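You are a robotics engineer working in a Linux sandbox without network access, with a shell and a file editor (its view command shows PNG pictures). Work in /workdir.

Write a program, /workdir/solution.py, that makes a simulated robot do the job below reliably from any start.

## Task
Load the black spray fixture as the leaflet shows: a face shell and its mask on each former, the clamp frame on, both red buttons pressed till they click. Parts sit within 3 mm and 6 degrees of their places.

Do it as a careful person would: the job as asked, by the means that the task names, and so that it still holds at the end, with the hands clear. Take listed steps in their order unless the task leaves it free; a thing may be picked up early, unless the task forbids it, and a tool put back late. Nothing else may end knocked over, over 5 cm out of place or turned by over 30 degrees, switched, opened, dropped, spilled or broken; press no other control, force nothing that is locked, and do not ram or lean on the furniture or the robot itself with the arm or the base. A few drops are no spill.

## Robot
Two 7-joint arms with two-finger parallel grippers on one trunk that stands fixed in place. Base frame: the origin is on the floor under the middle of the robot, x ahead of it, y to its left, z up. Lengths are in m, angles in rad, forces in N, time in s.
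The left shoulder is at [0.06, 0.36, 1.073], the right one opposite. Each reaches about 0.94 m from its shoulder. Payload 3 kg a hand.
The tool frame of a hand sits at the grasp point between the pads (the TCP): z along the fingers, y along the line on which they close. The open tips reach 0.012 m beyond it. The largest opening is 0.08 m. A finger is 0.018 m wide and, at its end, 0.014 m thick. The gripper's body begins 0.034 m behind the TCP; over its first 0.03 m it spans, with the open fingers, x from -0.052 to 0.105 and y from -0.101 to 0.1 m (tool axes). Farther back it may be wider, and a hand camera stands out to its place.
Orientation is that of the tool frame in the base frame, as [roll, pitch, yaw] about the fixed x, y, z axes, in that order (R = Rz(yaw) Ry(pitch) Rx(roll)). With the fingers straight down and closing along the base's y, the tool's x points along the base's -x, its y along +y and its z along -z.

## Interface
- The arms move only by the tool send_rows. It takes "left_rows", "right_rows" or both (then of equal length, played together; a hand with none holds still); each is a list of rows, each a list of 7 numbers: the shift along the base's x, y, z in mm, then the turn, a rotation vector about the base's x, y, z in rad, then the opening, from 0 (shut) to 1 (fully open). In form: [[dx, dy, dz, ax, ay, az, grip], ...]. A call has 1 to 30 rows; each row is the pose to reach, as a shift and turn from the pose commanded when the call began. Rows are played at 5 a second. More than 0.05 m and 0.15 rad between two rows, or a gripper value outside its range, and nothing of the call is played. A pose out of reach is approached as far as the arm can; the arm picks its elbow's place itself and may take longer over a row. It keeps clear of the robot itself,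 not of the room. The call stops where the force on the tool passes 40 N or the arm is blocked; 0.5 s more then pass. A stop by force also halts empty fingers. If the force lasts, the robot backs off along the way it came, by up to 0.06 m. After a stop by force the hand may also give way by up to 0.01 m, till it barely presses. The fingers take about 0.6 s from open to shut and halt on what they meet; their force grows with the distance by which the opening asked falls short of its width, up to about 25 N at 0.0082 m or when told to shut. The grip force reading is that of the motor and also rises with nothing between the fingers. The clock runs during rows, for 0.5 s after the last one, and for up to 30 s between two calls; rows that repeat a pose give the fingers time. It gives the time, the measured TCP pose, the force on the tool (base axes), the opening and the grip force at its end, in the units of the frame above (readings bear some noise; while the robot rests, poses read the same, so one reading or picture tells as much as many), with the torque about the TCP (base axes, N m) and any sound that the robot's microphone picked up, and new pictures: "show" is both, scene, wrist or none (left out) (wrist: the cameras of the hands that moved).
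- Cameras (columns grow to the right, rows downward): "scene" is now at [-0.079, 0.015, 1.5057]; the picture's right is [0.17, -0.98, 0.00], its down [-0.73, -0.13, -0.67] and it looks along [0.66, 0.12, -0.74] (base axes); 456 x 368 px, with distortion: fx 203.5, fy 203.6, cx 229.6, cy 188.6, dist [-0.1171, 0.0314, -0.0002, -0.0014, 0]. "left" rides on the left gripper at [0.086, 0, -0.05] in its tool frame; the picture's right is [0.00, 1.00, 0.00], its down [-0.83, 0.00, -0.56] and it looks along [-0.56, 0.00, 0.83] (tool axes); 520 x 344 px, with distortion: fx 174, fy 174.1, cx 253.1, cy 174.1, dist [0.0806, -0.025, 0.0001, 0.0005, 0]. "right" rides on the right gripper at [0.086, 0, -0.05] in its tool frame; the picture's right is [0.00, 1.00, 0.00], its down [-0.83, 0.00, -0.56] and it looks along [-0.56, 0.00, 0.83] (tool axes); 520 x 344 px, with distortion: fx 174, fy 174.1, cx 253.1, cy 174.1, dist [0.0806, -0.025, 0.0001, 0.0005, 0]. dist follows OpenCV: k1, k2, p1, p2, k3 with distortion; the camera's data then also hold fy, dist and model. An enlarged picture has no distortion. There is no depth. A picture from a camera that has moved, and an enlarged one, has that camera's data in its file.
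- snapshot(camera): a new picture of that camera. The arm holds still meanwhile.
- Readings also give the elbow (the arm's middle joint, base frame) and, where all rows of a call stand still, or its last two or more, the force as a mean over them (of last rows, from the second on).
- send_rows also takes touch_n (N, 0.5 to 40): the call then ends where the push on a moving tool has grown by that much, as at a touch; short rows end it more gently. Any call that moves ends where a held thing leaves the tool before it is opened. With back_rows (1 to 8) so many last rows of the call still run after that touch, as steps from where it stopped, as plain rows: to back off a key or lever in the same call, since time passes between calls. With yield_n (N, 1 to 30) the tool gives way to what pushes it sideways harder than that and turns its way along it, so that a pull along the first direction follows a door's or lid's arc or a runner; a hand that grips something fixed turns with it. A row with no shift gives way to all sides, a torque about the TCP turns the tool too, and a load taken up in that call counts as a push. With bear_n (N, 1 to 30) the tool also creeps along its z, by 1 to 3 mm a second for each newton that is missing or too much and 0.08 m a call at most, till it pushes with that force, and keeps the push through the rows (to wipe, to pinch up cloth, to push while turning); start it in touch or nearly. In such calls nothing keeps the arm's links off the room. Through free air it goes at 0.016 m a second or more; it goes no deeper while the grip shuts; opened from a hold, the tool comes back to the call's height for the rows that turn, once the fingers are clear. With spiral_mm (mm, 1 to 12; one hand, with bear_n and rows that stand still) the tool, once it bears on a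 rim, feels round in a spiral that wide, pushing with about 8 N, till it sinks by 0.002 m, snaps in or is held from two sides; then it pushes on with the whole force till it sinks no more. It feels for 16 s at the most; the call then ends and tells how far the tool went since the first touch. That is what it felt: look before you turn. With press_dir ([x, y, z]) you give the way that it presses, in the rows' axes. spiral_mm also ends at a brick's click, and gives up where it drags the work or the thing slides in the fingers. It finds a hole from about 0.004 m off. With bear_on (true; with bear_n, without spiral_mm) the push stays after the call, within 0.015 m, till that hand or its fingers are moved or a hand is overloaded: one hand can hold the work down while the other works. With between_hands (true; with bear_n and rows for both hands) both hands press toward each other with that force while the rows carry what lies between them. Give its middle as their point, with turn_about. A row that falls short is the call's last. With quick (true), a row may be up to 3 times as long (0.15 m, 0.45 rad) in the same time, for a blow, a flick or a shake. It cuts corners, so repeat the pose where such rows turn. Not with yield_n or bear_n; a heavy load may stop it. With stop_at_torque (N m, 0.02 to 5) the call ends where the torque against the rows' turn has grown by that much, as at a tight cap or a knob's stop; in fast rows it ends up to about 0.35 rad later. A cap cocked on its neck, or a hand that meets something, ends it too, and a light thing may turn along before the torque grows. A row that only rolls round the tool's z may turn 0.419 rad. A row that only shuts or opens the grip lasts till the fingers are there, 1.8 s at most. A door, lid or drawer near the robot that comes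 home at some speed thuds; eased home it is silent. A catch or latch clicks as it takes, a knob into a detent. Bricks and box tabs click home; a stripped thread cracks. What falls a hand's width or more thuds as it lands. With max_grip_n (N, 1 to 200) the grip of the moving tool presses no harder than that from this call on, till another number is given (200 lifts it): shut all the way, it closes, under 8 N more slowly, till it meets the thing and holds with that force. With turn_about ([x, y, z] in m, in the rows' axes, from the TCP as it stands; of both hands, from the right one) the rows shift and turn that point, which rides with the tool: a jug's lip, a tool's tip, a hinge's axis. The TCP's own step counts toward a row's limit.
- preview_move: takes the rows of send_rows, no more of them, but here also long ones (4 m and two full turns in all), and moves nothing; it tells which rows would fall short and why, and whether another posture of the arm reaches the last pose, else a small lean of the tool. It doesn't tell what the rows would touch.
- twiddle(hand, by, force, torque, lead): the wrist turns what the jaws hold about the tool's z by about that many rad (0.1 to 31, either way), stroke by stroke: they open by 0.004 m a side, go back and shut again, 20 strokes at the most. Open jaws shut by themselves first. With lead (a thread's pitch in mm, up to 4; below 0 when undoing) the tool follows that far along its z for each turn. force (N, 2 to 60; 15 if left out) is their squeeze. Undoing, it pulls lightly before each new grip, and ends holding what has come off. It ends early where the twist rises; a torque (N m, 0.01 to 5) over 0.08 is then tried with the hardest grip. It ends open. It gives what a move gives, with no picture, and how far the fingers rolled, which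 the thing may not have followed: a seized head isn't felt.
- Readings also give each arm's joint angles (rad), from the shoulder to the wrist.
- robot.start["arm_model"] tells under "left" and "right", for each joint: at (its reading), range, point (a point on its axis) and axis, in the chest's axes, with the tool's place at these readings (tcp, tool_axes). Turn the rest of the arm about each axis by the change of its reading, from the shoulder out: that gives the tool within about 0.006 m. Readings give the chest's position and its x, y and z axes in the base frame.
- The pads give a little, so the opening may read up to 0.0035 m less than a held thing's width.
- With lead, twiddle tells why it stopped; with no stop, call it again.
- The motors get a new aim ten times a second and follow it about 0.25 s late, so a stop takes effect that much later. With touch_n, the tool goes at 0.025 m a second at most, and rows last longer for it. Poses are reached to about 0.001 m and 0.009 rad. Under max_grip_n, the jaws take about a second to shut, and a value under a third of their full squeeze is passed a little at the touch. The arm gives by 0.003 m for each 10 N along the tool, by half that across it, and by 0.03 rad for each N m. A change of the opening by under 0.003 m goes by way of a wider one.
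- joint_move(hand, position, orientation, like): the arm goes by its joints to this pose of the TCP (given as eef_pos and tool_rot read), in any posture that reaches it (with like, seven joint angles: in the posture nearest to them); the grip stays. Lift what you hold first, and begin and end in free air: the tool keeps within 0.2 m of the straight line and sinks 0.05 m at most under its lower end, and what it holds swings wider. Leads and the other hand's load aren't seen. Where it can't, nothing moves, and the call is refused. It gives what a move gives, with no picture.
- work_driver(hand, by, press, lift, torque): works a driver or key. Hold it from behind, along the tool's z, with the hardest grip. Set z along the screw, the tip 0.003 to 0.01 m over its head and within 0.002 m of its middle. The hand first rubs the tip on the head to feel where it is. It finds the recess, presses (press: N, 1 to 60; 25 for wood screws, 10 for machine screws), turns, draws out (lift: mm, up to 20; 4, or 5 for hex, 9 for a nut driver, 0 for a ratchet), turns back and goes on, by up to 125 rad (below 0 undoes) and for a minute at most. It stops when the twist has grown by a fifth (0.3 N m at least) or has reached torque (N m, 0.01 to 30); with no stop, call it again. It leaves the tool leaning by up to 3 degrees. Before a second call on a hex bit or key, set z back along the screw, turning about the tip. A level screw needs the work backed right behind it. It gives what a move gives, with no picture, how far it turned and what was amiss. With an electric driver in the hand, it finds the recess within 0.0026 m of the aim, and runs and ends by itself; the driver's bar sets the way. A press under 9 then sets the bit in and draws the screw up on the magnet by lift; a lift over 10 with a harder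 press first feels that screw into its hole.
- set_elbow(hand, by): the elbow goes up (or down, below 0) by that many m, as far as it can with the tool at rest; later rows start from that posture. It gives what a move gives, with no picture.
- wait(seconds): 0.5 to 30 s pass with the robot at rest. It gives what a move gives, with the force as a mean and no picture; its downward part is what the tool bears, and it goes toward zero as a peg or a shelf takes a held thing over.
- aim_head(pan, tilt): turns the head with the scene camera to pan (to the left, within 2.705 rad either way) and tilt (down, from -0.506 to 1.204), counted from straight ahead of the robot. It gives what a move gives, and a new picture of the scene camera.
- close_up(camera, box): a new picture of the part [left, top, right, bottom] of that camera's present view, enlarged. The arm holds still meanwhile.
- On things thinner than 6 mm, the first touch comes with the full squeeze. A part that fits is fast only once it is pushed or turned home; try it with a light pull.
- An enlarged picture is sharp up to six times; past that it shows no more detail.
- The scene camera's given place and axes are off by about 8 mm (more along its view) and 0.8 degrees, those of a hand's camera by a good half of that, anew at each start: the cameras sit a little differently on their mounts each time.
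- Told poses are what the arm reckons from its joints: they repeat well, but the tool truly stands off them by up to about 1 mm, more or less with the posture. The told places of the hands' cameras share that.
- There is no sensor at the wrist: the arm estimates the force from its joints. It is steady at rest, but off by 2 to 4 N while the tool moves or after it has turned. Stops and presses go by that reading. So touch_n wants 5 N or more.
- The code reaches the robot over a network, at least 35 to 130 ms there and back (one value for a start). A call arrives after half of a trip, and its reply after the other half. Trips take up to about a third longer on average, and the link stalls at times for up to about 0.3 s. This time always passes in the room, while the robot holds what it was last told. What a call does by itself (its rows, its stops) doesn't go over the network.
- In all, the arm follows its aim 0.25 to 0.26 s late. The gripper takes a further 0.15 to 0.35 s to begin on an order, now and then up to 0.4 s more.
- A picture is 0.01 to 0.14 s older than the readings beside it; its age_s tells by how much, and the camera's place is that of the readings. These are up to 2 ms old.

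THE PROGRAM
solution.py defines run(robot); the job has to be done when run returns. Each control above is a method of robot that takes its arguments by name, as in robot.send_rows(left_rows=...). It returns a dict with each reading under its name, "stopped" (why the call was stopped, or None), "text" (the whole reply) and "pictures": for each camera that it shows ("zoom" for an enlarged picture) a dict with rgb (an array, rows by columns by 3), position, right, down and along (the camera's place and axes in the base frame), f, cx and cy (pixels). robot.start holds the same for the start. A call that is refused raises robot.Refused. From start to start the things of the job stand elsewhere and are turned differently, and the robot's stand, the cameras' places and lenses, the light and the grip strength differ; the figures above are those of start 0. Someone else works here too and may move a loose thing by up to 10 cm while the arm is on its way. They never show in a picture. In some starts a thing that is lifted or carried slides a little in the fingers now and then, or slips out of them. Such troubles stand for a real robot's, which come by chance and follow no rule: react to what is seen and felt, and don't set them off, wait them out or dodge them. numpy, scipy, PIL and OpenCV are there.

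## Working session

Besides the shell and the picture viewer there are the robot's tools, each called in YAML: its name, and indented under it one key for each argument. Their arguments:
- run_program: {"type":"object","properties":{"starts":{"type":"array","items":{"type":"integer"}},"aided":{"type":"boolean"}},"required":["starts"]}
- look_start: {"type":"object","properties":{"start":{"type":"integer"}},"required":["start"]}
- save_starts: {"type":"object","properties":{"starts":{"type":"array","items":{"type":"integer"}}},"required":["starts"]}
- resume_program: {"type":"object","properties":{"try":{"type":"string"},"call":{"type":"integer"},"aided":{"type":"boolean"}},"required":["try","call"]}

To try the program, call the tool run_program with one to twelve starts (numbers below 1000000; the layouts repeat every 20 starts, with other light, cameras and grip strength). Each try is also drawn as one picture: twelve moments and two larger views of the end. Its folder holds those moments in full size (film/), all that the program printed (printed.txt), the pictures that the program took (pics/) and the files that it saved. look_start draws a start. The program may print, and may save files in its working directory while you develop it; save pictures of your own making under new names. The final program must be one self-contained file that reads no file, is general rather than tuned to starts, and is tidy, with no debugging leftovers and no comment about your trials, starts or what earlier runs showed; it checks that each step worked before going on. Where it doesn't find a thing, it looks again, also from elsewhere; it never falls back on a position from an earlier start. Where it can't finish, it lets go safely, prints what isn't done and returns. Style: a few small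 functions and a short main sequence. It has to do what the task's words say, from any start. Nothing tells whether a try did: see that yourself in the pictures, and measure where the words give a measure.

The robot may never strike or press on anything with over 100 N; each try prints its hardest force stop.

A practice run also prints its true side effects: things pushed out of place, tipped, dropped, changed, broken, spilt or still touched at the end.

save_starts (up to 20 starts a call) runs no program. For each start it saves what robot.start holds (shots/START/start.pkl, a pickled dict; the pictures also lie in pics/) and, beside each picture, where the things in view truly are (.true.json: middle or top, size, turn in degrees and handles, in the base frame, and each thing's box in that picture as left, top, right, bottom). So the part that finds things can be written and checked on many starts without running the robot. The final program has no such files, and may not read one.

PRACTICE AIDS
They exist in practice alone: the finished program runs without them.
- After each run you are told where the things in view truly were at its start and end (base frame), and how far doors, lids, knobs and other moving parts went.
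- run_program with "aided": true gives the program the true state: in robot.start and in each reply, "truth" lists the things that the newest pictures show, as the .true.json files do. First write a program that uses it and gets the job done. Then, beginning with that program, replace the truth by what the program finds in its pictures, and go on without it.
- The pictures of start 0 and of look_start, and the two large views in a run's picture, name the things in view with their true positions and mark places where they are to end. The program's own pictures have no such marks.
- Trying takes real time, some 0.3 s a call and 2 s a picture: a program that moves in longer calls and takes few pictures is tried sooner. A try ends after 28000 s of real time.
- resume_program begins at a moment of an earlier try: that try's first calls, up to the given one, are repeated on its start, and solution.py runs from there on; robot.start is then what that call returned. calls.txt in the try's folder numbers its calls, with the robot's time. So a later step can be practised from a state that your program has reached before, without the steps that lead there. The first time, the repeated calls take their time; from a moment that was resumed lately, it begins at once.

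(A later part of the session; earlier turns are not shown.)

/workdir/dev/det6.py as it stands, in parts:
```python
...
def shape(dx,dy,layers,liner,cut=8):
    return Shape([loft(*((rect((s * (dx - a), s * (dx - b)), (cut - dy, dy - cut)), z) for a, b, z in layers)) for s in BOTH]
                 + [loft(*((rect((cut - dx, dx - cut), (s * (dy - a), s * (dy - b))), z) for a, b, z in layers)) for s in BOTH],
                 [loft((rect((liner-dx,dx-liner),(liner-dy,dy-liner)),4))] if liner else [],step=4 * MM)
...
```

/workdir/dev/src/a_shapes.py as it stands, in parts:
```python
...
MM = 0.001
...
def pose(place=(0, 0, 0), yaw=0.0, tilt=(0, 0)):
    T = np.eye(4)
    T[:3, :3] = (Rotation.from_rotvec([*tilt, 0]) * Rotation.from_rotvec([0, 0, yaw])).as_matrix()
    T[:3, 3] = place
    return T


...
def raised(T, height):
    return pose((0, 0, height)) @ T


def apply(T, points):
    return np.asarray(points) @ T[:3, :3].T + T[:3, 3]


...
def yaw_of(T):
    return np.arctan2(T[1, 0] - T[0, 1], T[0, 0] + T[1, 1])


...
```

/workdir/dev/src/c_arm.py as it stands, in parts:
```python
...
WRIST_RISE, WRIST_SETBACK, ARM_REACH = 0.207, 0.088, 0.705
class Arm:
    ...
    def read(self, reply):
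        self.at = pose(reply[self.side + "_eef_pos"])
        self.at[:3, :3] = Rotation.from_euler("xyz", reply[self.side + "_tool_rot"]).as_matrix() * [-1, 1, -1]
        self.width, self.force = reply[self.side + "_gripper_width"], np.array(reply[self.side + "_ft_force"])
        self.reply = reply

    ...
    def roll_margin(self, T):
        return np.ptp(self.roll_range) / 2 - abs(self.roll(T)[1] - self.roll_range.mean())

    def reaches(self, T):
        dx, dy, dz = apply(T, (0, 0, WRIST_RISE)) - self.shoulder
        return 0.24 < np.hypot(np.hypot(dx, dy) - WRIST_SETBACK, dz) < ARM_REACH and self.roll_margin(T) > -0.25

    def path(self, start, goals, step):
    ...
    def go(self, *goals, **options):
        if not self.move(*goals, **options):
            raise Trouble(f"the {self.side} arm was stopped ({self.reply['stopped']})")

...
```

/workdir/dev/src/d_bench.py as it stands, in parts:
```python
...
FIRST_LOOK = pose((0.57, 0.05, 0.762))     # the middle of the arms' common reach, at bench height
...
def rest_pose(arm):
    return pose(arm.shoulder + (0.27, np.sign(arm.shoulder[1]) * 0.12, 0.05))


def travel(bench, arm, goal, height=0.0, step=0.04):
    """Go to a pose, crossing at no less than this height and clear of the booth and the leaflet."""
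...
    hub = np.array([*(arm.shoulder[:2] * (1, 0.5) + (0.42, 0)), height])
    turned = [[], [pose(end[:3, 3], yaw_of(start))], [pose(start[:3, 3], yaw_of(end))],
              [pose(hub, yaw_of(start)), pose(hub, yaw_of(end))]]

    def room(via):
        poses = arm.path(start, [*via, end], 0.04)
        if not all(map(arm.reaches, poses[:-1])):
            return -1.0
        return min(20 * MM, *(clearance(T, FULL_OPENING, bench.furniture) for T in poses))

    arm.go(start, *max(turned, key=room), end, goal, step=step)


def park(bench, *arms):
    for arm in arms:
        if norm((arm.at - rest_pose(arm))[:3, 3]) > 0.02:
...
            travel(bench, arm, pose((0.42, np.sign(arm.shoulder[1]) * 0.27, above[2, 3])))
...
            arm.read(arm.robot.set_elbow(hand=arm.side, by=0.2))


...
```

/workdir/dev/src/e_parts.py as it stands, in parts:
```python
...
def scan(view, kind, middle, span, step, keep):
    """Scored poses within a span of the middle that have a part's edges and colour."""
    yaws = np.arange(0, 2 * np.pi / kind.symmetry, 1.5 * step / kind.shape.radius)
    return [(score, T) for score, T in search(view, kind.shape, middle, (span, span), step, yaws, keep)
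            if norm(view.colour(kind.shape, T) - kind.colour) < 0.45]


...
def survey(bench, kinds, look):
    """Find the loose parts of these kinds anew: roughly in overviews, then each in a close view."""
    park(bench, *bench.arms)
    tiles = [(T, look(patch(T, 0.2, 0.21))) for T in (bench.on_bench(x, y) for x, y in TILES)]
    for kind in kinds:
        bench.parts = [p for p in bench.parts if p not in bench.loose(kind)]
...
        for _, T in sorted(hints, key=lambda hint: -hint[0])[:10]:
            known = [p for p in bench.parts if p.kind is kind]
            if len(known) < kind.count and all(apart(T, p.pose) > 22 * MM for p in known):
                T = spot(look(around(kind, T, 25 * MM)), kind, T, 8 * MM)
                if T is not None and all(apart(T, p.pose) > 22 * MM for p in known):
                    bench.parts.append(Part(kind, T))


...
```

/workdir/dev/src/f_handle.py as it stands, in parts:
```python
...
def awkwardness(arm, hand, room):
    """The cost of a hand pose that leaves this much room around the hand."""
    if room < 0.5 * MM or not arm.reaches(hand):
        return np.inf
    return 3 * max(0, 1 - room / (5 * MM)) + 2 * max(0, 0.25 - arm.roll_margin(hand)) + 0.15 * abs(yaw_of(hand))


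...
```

run_program:
  starts: [1]

```text
start 1: the program crashed; ended at 98 s after 59 calls; force stops 0; side effects: none; picture: runs/011_start1/film.png
truly, at the start (base frame, m): white face shell middle [0.508, -0.144, 0.762], turned -80.0 degrees; brass eye mask middle [0.61, 0.399, 0.765], turned -90.0 degrees; white face shell middle [0.505, -0.212, 0.762], turned -107.0 degrees; brass eye mask middle [0.732, 0.478, 0.765], turned -95.0 degrees; white face shell middle [0.59, -0.147, 0.762], turned -100.0 degrees; steel mouth mask middle [0.614, 0.483, 0.765], turned -96.0 degrees; white face shell middle [0.587, -0.215, 0.762], turned -72.0 degrees; steel mouth mask middle [0.728, 0.394, 0.765], turned -91.0 degrees; blue clamp frame middle [0.723, 0.095, 0.769], turned -97.0 degrees; red clamp button middle [0.759, -0.238, 0.761], turned 69.0 degrees; red clamp button middle [0.696, -0.117, 0.761], turned 49.0 degrees; wooden rest middle [0.723, 0.095, 0.756], turned -97.0 degrees; tray of face shells middle [0.549, -0.18, 0.757], turned -92.0 degrees; steel paint mask with 9 windows middle [0.4, 0.2, 0.76], turned -104.0 degrees; masking leaflet middle [0.91, -0.013, 0.883], turned -89.0 degrees; tray of face masks middle [0.671, 0.438, 0.757], turned -93.0 degrees
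truly, at the end (base frame, m): white face shell middle [0.508, -0.144, 0.762], turned -80.0 degrees; brass eye mask middle [0.61, 0.399, 0.765], turned -90.0 degrees; white face shell middle [0.505, -0.212, 0.762], turned -107.0 degrees; brass eye mask middle [0.732, 0.478, 0.765], turned -95.0 degrees; white face shell middle [0.59, -0.147, 0.762], turned -100.0 degrees; steel mouth mask middle [0.614, 0.483, 0.765], turned -96.0 degrees; white face shell middle [0.587, -0.215, 0.762], turned -72.0 degrees; steel mouth mask middle [0.728, 0.394, 0.765], turned -91.0 degrees; blue clamp frame middle [0.723, 0.095, 0.769], turned -97.0 degrees; red clamp button middle [0.759, -0.238, 0.761], turned 69.0 degrees; red clamp button middle [0.696, -0.117, 0.761], turned 49.0 degrees; tray of face shells middle [0.549, -0.18, 0.757], turned -92.0 degrees
truly, parts that move: red stop button of the right fume booth slides from 0 (shut) to 4 (open) mm: -0 at the start, -0 to -0 on the way, -0 at the end; green start button of the right fume booth slides from 0 (shut) to 4 (open) mm: -0 at the start, -0 to -0 on the way, -0 at the end; fan speed knob of the right fume booth turns from 0 (shut) to 120 (open) degrees: 0 at the start, 0 to 0 on the way, 0 at the end
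  70 fixture (0.5901 0.1003 0.7611 y0 t0.0) 0.0035 ['(0.5298 0.5527 0.7495 y0 t0.0)', '(0.8176 -0.0120 0.7492 y-0 t0.0)']
  79 1 spot face shell (0.5098 -0.1444 0.7535 y11 t0.3) d[2.6 -1.9 0.3|-0.1 0.3 1.0] m0.86
  81 2 spot face shell (0.5897 -0.2156 0.7534 y19 t0.2) d[1.1 -1.4 0.3|-0.1 -0.1 -0.0] m0.88
  82 3 spot face shell (0.5922 -0.1473 0.7532 y-11 t0.4) d[1.6 -1.3 0.1|-0.4 0.1 1.4] m0.87
  84 4 spot face shell (0.5074 -0.2127 0.7532 y-18 t0.7) d[0.5 -0.6 0.1|-0.6 0.3 3.8] m0.85
  89 5 spot brass eye mask (0.6091 0.3993 0.7526 y0 t0.4) d[-0.9 -1.0 -0.5|-0.4 0.1 -0.1] m0.80
  90 6 spot brass eye mask (0.7297 0.4765 0.7528 y-5 t0.3) d[-1.1 0.5 -0.3|-0.3 0.1 2.4] m0.76
  96 7 spot steel mouth mask (0.7268 0.3933 0.7525 y-1 t0.4) d[-1.3 -1.5 -0.6|-0.4 0.0 -1.2] m0.77
  98 8 spot steel mouth mask (0.6124 0.4829 0.7529 y-6 t0.0) d[-1.5 1.3 -0.2|-0.0 0.0 1.5] m0.73
 108 9 spot clamp frame (0.7228 0.0948 0.7608 y174 t0.3) d[0.3 -0.0 -0.4|0.0 -0.3 -0.1] m0.84
 110 10 spot red button (0.6971 -0.1171 0.7489 y22 t0.1) d[-0.4 -1.8 -0.3|0.1 0.1 0.6] m0.86
 111 11 spot red button (0.7613 -0.2385 0.7490 y21 t0.1) d[0.8 -0.8 -0.1|0.1 0.0 -0.4] m0.85
 118 12 spot tray (0.5488 -0.1800 0.7496 y178 t0.4) d[0.2 1.1 0.5|0.2 0.3 0.3] m0.80
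 126 13 spot tray (0.6688 0.4380 0.7488 y177 t0.1) d[-4.0 1.4 -0.3|-0.0 -0.0 -0.9] m0.84
 131    move left STOP None miss [-9.4 19.6 279.0|-0.1 -0.4 -0.1] F [ 0.4  1.4 -1.1] w50.9 
Traceback (most recent call last):
  File "solution.py", line 903, in run
    hold=approach(b,b.loose(kind),goals)
  File "solution.py", line 762, in approach
    cruise(bench, arm, raised(hand, 75 * MM))
    ~~~~~~^^^^^^^^^^^^^^^^^^^^^^^^^^^^^^^^^^^
  File "solution.py", line 743, in cruise
    travel(bench, arm, goal, bench.fixture[2, 3] + CRUISE, 0.03)
    ~~~~~~^^^^^^^^^^^^^^^^^^^^^^^^^^^^^^^^^^^^^^^^^^^^^^^^^^^^^^
  File "solution.py", line 559, in travel
    arm.go(start, *max(turned, key=room), end, goal, step=step)
    ~~~~~~^^^^^^^^^^^^^^^^^^^^^^^^^^^^^^^^^^^^^^^^^^^^^^^^^^^^^
  File "solution.py", line 475, in go
    raise Trouble(f"the {self.side} arm was stopped ({self.reply['stopped']})")
<run_path>.Trouble: the left arm was stopped (None)
```

```bash
cd /workdir/dev; python3 - <<'E'
s=open('src/d_bench.py').read()
s=s.replace("""    height = max(height, arm.at[2, 3], goal[2, 3])
    start, end = (raised(T, height - T[2, 3]) for T in (arm.at, goal))
    hub = np.array([*(arm.shoulder[:2] * (1, 0.5) + (0.42, 0)), height])
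""","""    start, end = (raised(T, max(0, height - T[2, 3])) for T in (arm.at, goal))
    hub = np.array([*(arm.shoulder[:2] * (1, 0.5) + (0.42, 0)), min(start[2, 3], end[2, 3])])
""")
s=s.replace("""            above = raised(arm.at, max(0, bench.fixture[2, 3] + 0.12 - arm.at[2, 3])) if bench.head else arm.at
            travel(bench, arm, pose((0.42, np.sign(arm.shoulder[1]) * 0.27, above[2, 3])))
            arm.go(raised(arm.at, 0.7 * (rest_pose(arm) - arm.at)[2, 3]), rest_pose(arm), step=0.045)
""","""            travel(bench, arm, pose((0.42, np.sign(arm.shoulder[1]) * 0.27, 1.02)), FIRST_LOOK[2, 3] + 0.1)
            arm.go(rest_pose(arm), step=0.045)
""")
open('src/d_bench.py','w').write(s)
s=open('src/c_arm.py').read()
s=s.replace('''    def reaches(self, T):
        dx, dy, dz = apply(T, (0, 0, WRIST_RISE)) - self.shoulder
        return 0.24 < np.hypot(np.hypot(dx, dy) - WRIST_SETBACK, dz) < ARM_REACH and self.roll_margin(T) > -0.25
''','''    def stretch(self, T):
        """The distance from the shoulder to the wrist."""
        dx, dy, dz = apply(T, (0, 0, WRIST_RISE)) - self.shoulder
        return np.hypot(np.hypot(dx, dy) - WRIST_SETBACK, dz)

    def reaches(self, T):
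        return 0.24 < self.stretch(T) < ARM_REACH and self.roll_margin(T) > -0.25
''')
open('src/c_arm.py','w').write(s)
s=open('src/f_handle.py').read()
s=s.replace("""    return 3 * max(0, 1 - room / (5 * MM)) + 2 * max(0, 0.25 - arm.roll_margin(hand)) + 0.15 * abs(yaw_of(hand))
""","""    return (3 * max(0, 1 - room / (4 * MM)) + 2 * max(0, 0.25 - arm.roll_margin(hand))
            + 10 * max(0, arm.stretch(hand) - 0.62) + 0.15 * abs(yaw_of(hand)))
""")
open('src/f_handle.py','w').write(s)
s=open('src/e_parts.py').read()
s=s.replace("""        hints = [hint for T, view in tiles for hint in scan(view, kind, raised(T, kind.lies_at), 0.16, 3 * MM, 10)]""",
"""        step = 3 * MM if kind.shape.radius < 0.1 else 4.5 * MM
        hints = [hint for T, view in tiles for hint in scan(view, kind, raised(T, kind.lies_at), 0.16, step, 10)]""")
open('src/e_parts.py','w').write(s)
E
cat t_dbg.py t_first.py > tail.py; ./build.sh tail.py
```

```text
(no output)
```

run_program:
  starts: [1]

```text
start 1: the program ran to its end; ended at 404 s after 263 calls; force stops 0; side effects: none; picture: runs/012_start1/film.png
truly, at the start (base frame, m): white face shell middle [0.508, -0.144, 0.762], turned -80.0 degrees; brass eye mask middle [0.61, 0.399, 0.765], turned -90.0 degrees; white face shell middle [0.505, -0.212, 0.762], turned -107.0 degrees; brass eye mask middle [0.732, 0.478, 0.765], turned -95.0 degrees; white face shell middle [0.59, -0.147, 0.762], turned -100.0 degrees; steel mouth mask middle [0.614, 0.483, 0.765], turned -96.0 degrees; white face shell middle [0.587, -0.215, 0.762], turned -72.0 degrees; steel mouth mask middle [0.728, 0.394, 0.765], turned -91.0 degrees; blue clamp frame middle [0.723, 0.095, 0.769], turned -97.0 degrees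; red clamp button middle [0.759, -0.238, 0.761], turned 69.0 degrees; red clamp button middle [0.696, -0.117, 0.761], turned 49.0 degrees; wooden rest middle [0.723, 0.095, 0.756], turned -97.0 degrees; tray of face shells middle [0.549, -0.18, 0.757], turned -92.0 degrees; steel paint mask with 9 windows middle [0.4, 0.2, 0.76], turned -104.0 degrees; masking leaflet middle [0.91, -0.013, 0.883], turned -89.0 degrees; tray of face masks middle [0.671, 0.438, 0.757], turned -93.0 degrees
truly, at the end (base frame, m): white face shell middle [0.589, 0.066, 0.77], turned -90.0 degrees; brass eye mask middle [0.59, 0.202, 0.777], turned -90.0 degrees; white face shell middle [0.589, 0.202, 0.77], turned -90.0 degrees; brass eye mask middle [0.59, 0.134, 0.777], turned -90.0 degrees; white face shell middle [0.589, -0.002, 0.77], turned -89.0 degrees; steel mouth mask middle [0.59, -0.002, 0.777], turned -90.0 degrees; white face shell middle [0.589, 0.134, 0.77], turned -89.0 degrees; steel mouth mask middle [0.59, 0.066, 0.777], turned -90.0 degrees; blue clamp frame middle [0.59, 0.1, 0.788], turned 90.0 degrees; red clamp button middle [0.759, -0.238, 0.761], turned 69.0 degrees; red clamp button middle [0.696, -0.117, 0.761], turned 49.0 degrees; green start button of the right fume booth middle [0.508, 0.604, 0.898], slid to -0.0 (shut 0.0, open 0.004); steel paint mask with 15 windows middle [0.41, 0.45, 0.761], turned -84.0 degrees; fan speed knob of the right fume booth middle [0.505, 0.598, 0.82], turned to 0.0 degrees (shut 0.0, open 120.0); small red tray middle [0.368, 0.71, 0.764], turned -86.0 degrees
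truly, parts that move: red stop button of the right fume booth slides from 0 (shut) to 4 (open) mm: -0 at the start, -0 to -0 on the way, -0 at the end; green start button of the right fume booth slides from 0 (shut) to 4 (open) mm: -0 at the start, -0 to -0 on the way, -0 at the end; fan speed knob of the right fume booth turns from 0 (shut) to 120 (open) degrees: 0 at the start, 0 to 0 on the way, 0 at the end
f0.77 m ['0.78']
 411   part-goal [0.2 -0.2 31.5|-0.2 -0.1 0.3]
 414   before lower [-0.4 -0.2 29.9|-0.3 0.4 -0.1]
 423   lower True [0.1 -0.3 1.4|0.2 -0.0 0.2] F [-3.5  1.9  5.5]
 428 63 spot steel mouth mask (0.5893 0.0658 0.7662 y1 t0.2) d[-0.8 -0.5 1.4|-0.2 0.0 0.3] m0.77
 435 64 spot steel mouth mask (0.6137 0.4838 0.7541 y-6 t0.2) d[0.7 0.9 0.5|-0.2 -0.2 -0.0] m0.85
 438 65 spot steel mouth mask (0.6135 0.4838 0.7542 y-6 t0.4) d[-0.2 -0.1 0.0|-0.2 0.1 0.1] m0.85
 438 pick steel mouth mask left grasp [0.0 -19.5 19.0|0.0 0.0 90.0] at (0.6135 0.4838 0.7542 y-6 t0.4)
 445   width 67.6
 453 [66]   meas fixture [-0.7 0.6 0.0|0.0 0.0 -0.1] f0.67 m ['0.67']
 453 [67]   meas steel mouth mask [0.3 0.6 0.1|0.8 0.2 0.0] f0.75 m ['0.67']
 453   part-goal [0.1 0.4 41.7|0.7 0.3 0.1]
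 456 [68]   meas fixture [-0.5 0.6 -0.0|0.0 0.0 -0.1] f0.69 m ['0.68']
 456 [69]   meas steel mouth mask [-0.1 -0.0 0.3|0.0 0.0 0.1] f0.72 m ['0.71']
 456   part-goal [0.1 0.0 31.4|0.1 0.2 0.1]
 459   before lower [-0.3 0.1 28.5|0.1 0.2 0.1]
 468    move left STOP stopped in row 12 (left hand): the force on the tool changed by as much as was asked; the commanded pose now lies on the row's line, as far along as the tool got miss [0.3 -0.0 3.4|0.0 0.1 -0.1] F [-0.8  2.6 -0.1] w67.6 
 468   lower True [0.0 0.3 1.4|-0.1 0.0 -0.1] F [-0.8  2.6 -0.1]
 472 70 spot steel mouth mask (0.5898 -0.0012 0.7661 y0 t0.2) d[-0.6 0.5 1.3|0.2 0.0 -0.2] m0.83
 476 71 spot clamp frame (0.7229 0.0980 0.7607 y173 t0.2) d[0.0 -3.0 -0.9|0.0 0.4 -0.1] m0.84
 479 72 spot clamp frame (0.7232 0.0996 0.7608 y173 t0.3) d[-0.2 -1.6 0.1|-0.1 0.1 0.0] m0.80
 479 pick clamp frame left grasp [0.0 -10.0 15.0|-0.0 -0.0 -90.0] at (0.7232 0.0996 0.7608 y173 t0.3)
 487   width 61.7
 500 [73]   meas fixture [-0.4 1.2 -0.7|0.1 -0.0 -0.0] f0.70 m ['0.57']
 500 [74]   meas fixture [-0.3 -0.5 0.0|-0.0 -0.0 -0.0] f0.74 m ['0.74']
 500 [75, 76]   meas clamp frame [0.4 4.5 1.1|0.2 0.1 0.2] f0.72 m ['0.79', '0.79']
 500   part-goal [0.9 4.7 43.4|0.3 0.2 -0.2]
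 505 [77]   meas fixture [-1.0 -0.6 0.8|-0.1 -0.0 -0.1] f0.73 m ['0.63']
 505 [78]   meas fixture [-0.4 -0.4 0.0|-0.0 -0.0 -0.0] f0.75 m ['0.77']
 505 [79, 80]   meas clamp frame [0.4 0.4 -0.9|-0.2 1.1 -0.1] f0.69 m ['0.75', '0.80']
 505   part-goal [1.0 -0.1 30.3|-0.2 0.7 -0.2]
 510   before lower [0.6 -0.7 28.3|-0.0 0.2 -0.4]
 522   lower True [0.6 0.3 0.7|-0.0 0.5 0.0] F [2.  4.8 3.8]
 530 81 spot clamp frame (0.5892 0.0991 0.7799 y0 t0.2) d[-0.8 -1.2 0.0|-0.1 -0.2 -0.1] m0.78
```

```bash
cd /workdir/dev; sed -n 15,200p ../runs/012_start1/printed.txt | cut -c1-170 | sed 's/stopped in row.*got//' | grep -v 'meas fixture' | head -84
```

```text
 103 14 spot face shell (0.5054 -0.2118 0.7551 y-17 t1.0) d[-2.2 -0.0 1.2|-0.4 -0.6 0.7] m0.92
 106 15 spot face shell (0.5058 -0.2118 0.7547 y-17 t0.7) d[0.4 0.1 -0.4|0.3 0.3 -0.1] m0.82
 106 pick face shell left grasp [6.4 2.0 23.0|0.0 0.0 -21.2] at (0.5058 -0.2118 0.7547 y-17 t0.7)
 116   width 42.2
 124 [17]   meas face shell [-0.3 0.5 -0.8|0.3 -0.6 1.0] f0.75 m ['0.77']
 124   part-goal [0.2 0.5 24.4|0.4 -0.6 1.1]
 129 [19]   meas face shell [-0.0 -0.1 -0.0|0.1 -0.1 0.2] f0.75 m ['0.78']
 129   part-goal [0.2 -0.1 13.9|-0.2 -0.3 0.2]
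 134   before lower [0.0 -0.1 11.6|0.3 -0.2 -0.3]
 142   lower True [-0.0 -0.2 0.2|-0.0 -0.4 0.2] F [-1.4  0.2  5.2]
 147 20 spot face shell (0.5894 0.2021 0.7630 y-0 t0.4) d[-0.2 -0.2 1.1|-0.3 -0.3 -0.4] m0.96
 161 21 spot face shell (0.5885 -0.2154 0.7546 y18 t0.4) d[0.2 -1.0 0.5|0.3 -0.3 -1.0] m0.78
 164 22 spot face shell (0.5884 -0.2153 0.7541 y18 t0.5) d[-0.0 0.2 -0.5|0.1 -0.0 0.2] m0.81
 164 pick face shell right grasp [6.4 -2.0 16.0|0.0 0.0 21.2] at (0.5884 -0.2153 0.7541 y18 t0.5)
 173   width 42.4
 181 [24]   meas face shell [-0.1 0.3 0.1|-0.8 -0.2 -0.9] f0.76 m ['0.79']
 181   part-goal [0.1 -0.3 25.4|-0.9 -0.2 -0.8]
 186 [26]   meas face shell [-0.5 -0.2 0.1|0.1 -0.1 -0.3] f0.76 m ['0.78']
 186   part-goal [0.2 -0.1 13.5|-0.1 -0.1 -0.6]
 187   before lower [0.2 -0.2 12.4|-0.1 -0.1 -0.0]
 192   lower True [-0.4 0.2 0.5|-0.0 -0.3 0.5] F [-2.5 -2.3  7.1]
 197 27 spot face shell (0.5896 0.1339 0.7625 y1 t0.3) d[-0.3 -0.4 0.6|0.2 -0.2 1.2] m0.96
 209 28 spot face shell (0.5079 -0.1444 0.7554 y11 t0.2) d[-0.8 0.2 1.5|-0.1 -0.3 0.3] m0.88
 212 29 spot face shell (0.5081 -0.1442 0.7549 y11 t0.1) d[0.2 0.1 -0.5|0.3 -0.1 -0.1] m0.86
 212 pick face shell left grasp [6.4 -2.0 23.0|0.0 0.0 21.2] at (0.5081 -0.1442 0.7549 y11 t0.1)
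 218   width 42.2
 223 [31]   meas face shell [0.1 0.1 -0.1|0.0 0.1 -1.0] f0.75 m ['0.75']
 223   part-goal [0.4 -0.2 25.5|0.4 -0.1 -1.2]
 226 [33]   meas face shell [-0.3 -0.3 -0.1|0.2 0.0 0.3] f0.76 m ['0.71']
 226   part-goal [-0.2 -0.0 14.3|0.1 0.1 0.1]
 227   before lower [-0.2 0.1 11.5|0.1 0.1 0.1]
 232   lower True [-0.5 -0.2 0.7|0.2 -0.1 -0.3] F [-6.2  3.2  6.6]
 237 34 spot face shell (0.5897 0.0659 0.7629 y0 t0.3) d[-0.5 -0.4 1.1|0.3 -0.2 -0.0] m0.96
 245 35 spot face shell (0.5906 -0.1470 0.7547 y-10 t0.4) d[0.2 0.0 0.8|0.2 -0.4 1.5] m0.89
 248 36 spot face shell (0.5906 -0.1469 0.7544 y-10 t0.2) d[-0.1 0.1 -0.3|0.1 0.1 0.1] m0.89
 248 pick face shell right grasp [6.4 -2.0 23.0|0.0 0.0 21.2] at (0.5906 -0.1469 0.7544 y-10 t0.2)
 253   width 42.2
 258 [38]   meas face shell [1.2 0.1 -0.1|-0.2 -0.8 -0.9] f0.78 m ['0.79']
 258   part-goal [0.8 0.2 24.8|-0.0 -0.9 -0.9]
 260 [40]   meas face shell [0.3 0.2 -0.3|-0.4 -0.0 -0.3] f0.75 m ['0.74']
 260   part-goal [0.7 -0.2 13.5|-0.4 -0.2 -0.1]
 264   before lower [0.5 -0.1 12.4|0.0 0.1 -0.1]
 269   lower True [0.5 -0.1 0.1|-0.2 -0.4 0.2] F [0.6 0.5 2. ]
 273 41 spot face shell (0.5898 -0.0020 0.7624 y1 t0.3) d[-0.6 -0.3 0.6|0.2 -0.3 1.2] m0.96
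 288 42 spot brass eye mask (0.6097 0.3988 0.7544 y0 t0.1) d[0.9 -0.5 1.1|0.3 0.0 0.2] m0.90
 291 43 spot brass eye mask (0.6096 0.3990 0.7543 y0 t0.1) d[-0.1 0.1 -0.1|0.2 0.0 0.0] m0.86
 291 pick brass eye mask left grasp [0.0 19.5 19.0|-0.0 -0.0 -90.0] at (0.6096 0.3990 0.7543 y0 t0.1)
 299   width 67.8
 304 [45]   meas brass eye mask [-0.2 0.1 -0.2|0.1 -0.0 0.2] f0.76 m ['0.77']
 304   part-goal [0.1 0.1 41.6|-0.0 -0.1 0.3]
 306 [47]   meas brass eye mask [0.0 0.3 0.1|-0.2 -0.0 0.0] f0.77 m ['0.78']
 306   part-goal [-0.0 -0.5 31.3|-0.1 0.0 -0.2]
 312   before lower [0.2 -1.0 29.2|-0.0 0.0 0.3]
 319   lower True [0.1 -0.0 1.3|-0.2 -0.2 -0.2] F [ 1.1 -1.1  6.7]
 324 48 spot brass eye mask (0.5898 0.2018 0.7661 y-0 t0.3) d[0.2 -0.5 1.2|-0.3 0.1 -0.4] m0.81
 332 49 spot brass eye mask (0.7315 0.4778 0.7538 y-5 t0.3) d[1.4 1.6 0.0|0.1 -0.4 -0.1] m0.89
 336 50 spot brass eye mask (0.7312 0.4778 0.7538 y-5 t0.3) d[-0.3 -0.1 0.1|-0.1 0.0 -0.0] m0.89
 339 51 spot brass eye mask (0.7314 0.4780 0.7540 y-5 t0.1) d[0.2 0.2 0.2|0.3 0.2 0.2] m0.76
 339 pick brass eye mask left grasp [0.0 -19.5 19.0|0.0 0.0 90.0] at (0.7314 0.4780 0.7540 y-5 t0.1)
 348   width 67.6
 357 [53]   meas brass eye mask [0.1 -0.2 -0.2|-0.1 -0.1 -0.1] f0.73 m ['0.74']
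 357   part-goal [0.8 -0.3 42.1|-0.2 -0.1 -0.5]
 362 [55]   meas brass eye mask [0.3 -0.1 0.1|0.0 0.0 -0.1] f0.74 m ['0.76']
 362   part-goal [-0.0 -0.6 30.6|0.1 0.0 0.4]
 368   before lower [-1.1 0.5 29.1|-0.0 0.0 0.3]
 376   lower True [0.2 0.2 1.3|0.1 0.0 -0.1] F [-2.9  3.7  7.7]
 382 56 spot brass eye mask (0.5898 0.1347 0.7663 y-0 t0.2) d[-0.1 0.4 1.4|0.2 -0.2 -0.2] m0.87
 390 57 spot steel mouth mask (0.7274 0.3933 0.7541 y-0 t0.2) d[-1.3 -1.3 0.9|0.3 -0.0 0.3] m0.88
 394 58 spot steel mouth mask (0.7273 0.3935 0.7542 y-1 t0.1) d[-0.1 0.2 0.1|0.1 0.1 -0.2] m0.88
 394 pick steel mouth mask left grasp [0.0 19.5 19.0|-0.0 -0.0 -90.0] at (0.7273 0.3935 0.7542 y-1 t0.1)
 402   width 67.6
 408 [60]   meas steel mouth mask [0.4 0.8 -0.3|0.3 -0.0 0.4] f0.78 m ['0.77']
 408   part-goal [0.3 0.5 42.3|0.3 -0.1 0.2]
 411 [62]   meas steel mouth mask [0.2 -0.4 0.4|0.0 -0.1 -0.0] f0.77 m ['0.78']
 411   part-goal [0.2 -0.2 31.5|-0.2 -0.1 0.3]
 414   before lower [-0.4 -0.2 29.9|-0.3 0.4 -0.1]
 423   lower True [0.1 -0.3 1.4|0.2 -0.0 0.2] F [-3.5  1.9  5.5]
 428 63 spot steel mouth mask (0.5893 0.0658 0.7662 y1 t0.2) d[-0.8 -0.5 1.4|-0.2 0.0 0.3] m0.77
 435 64 spot steel mouth mask (0.6137 0.4838 0.7541 y-6 t0.2) d[0.7 0.9 0.5|-0.2 -0.2 -0.0] m0.85
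 438 65 spot steel mouth mask (0.6135 0.4838 0.7542 y-6 t0.4) d[-0.2 -0.1 0.0|-0.2 0.1 0.1] m0.85
 438 pick steel mouth mask left grasp [0.0 -19.5 19.0|0.0 0.0 90.0] at (0.6135 0.4838 0.7542 y-6 t0.4)
 445   width 67.6
 453 [67]   meas steel mouth mask [0.3 0.6 0.1|0.8 0.2 0.0] f0.75 m ['0.67']
 453   part-goal [0.1 0.4 41.7|0.7 0.3 0.1]
```

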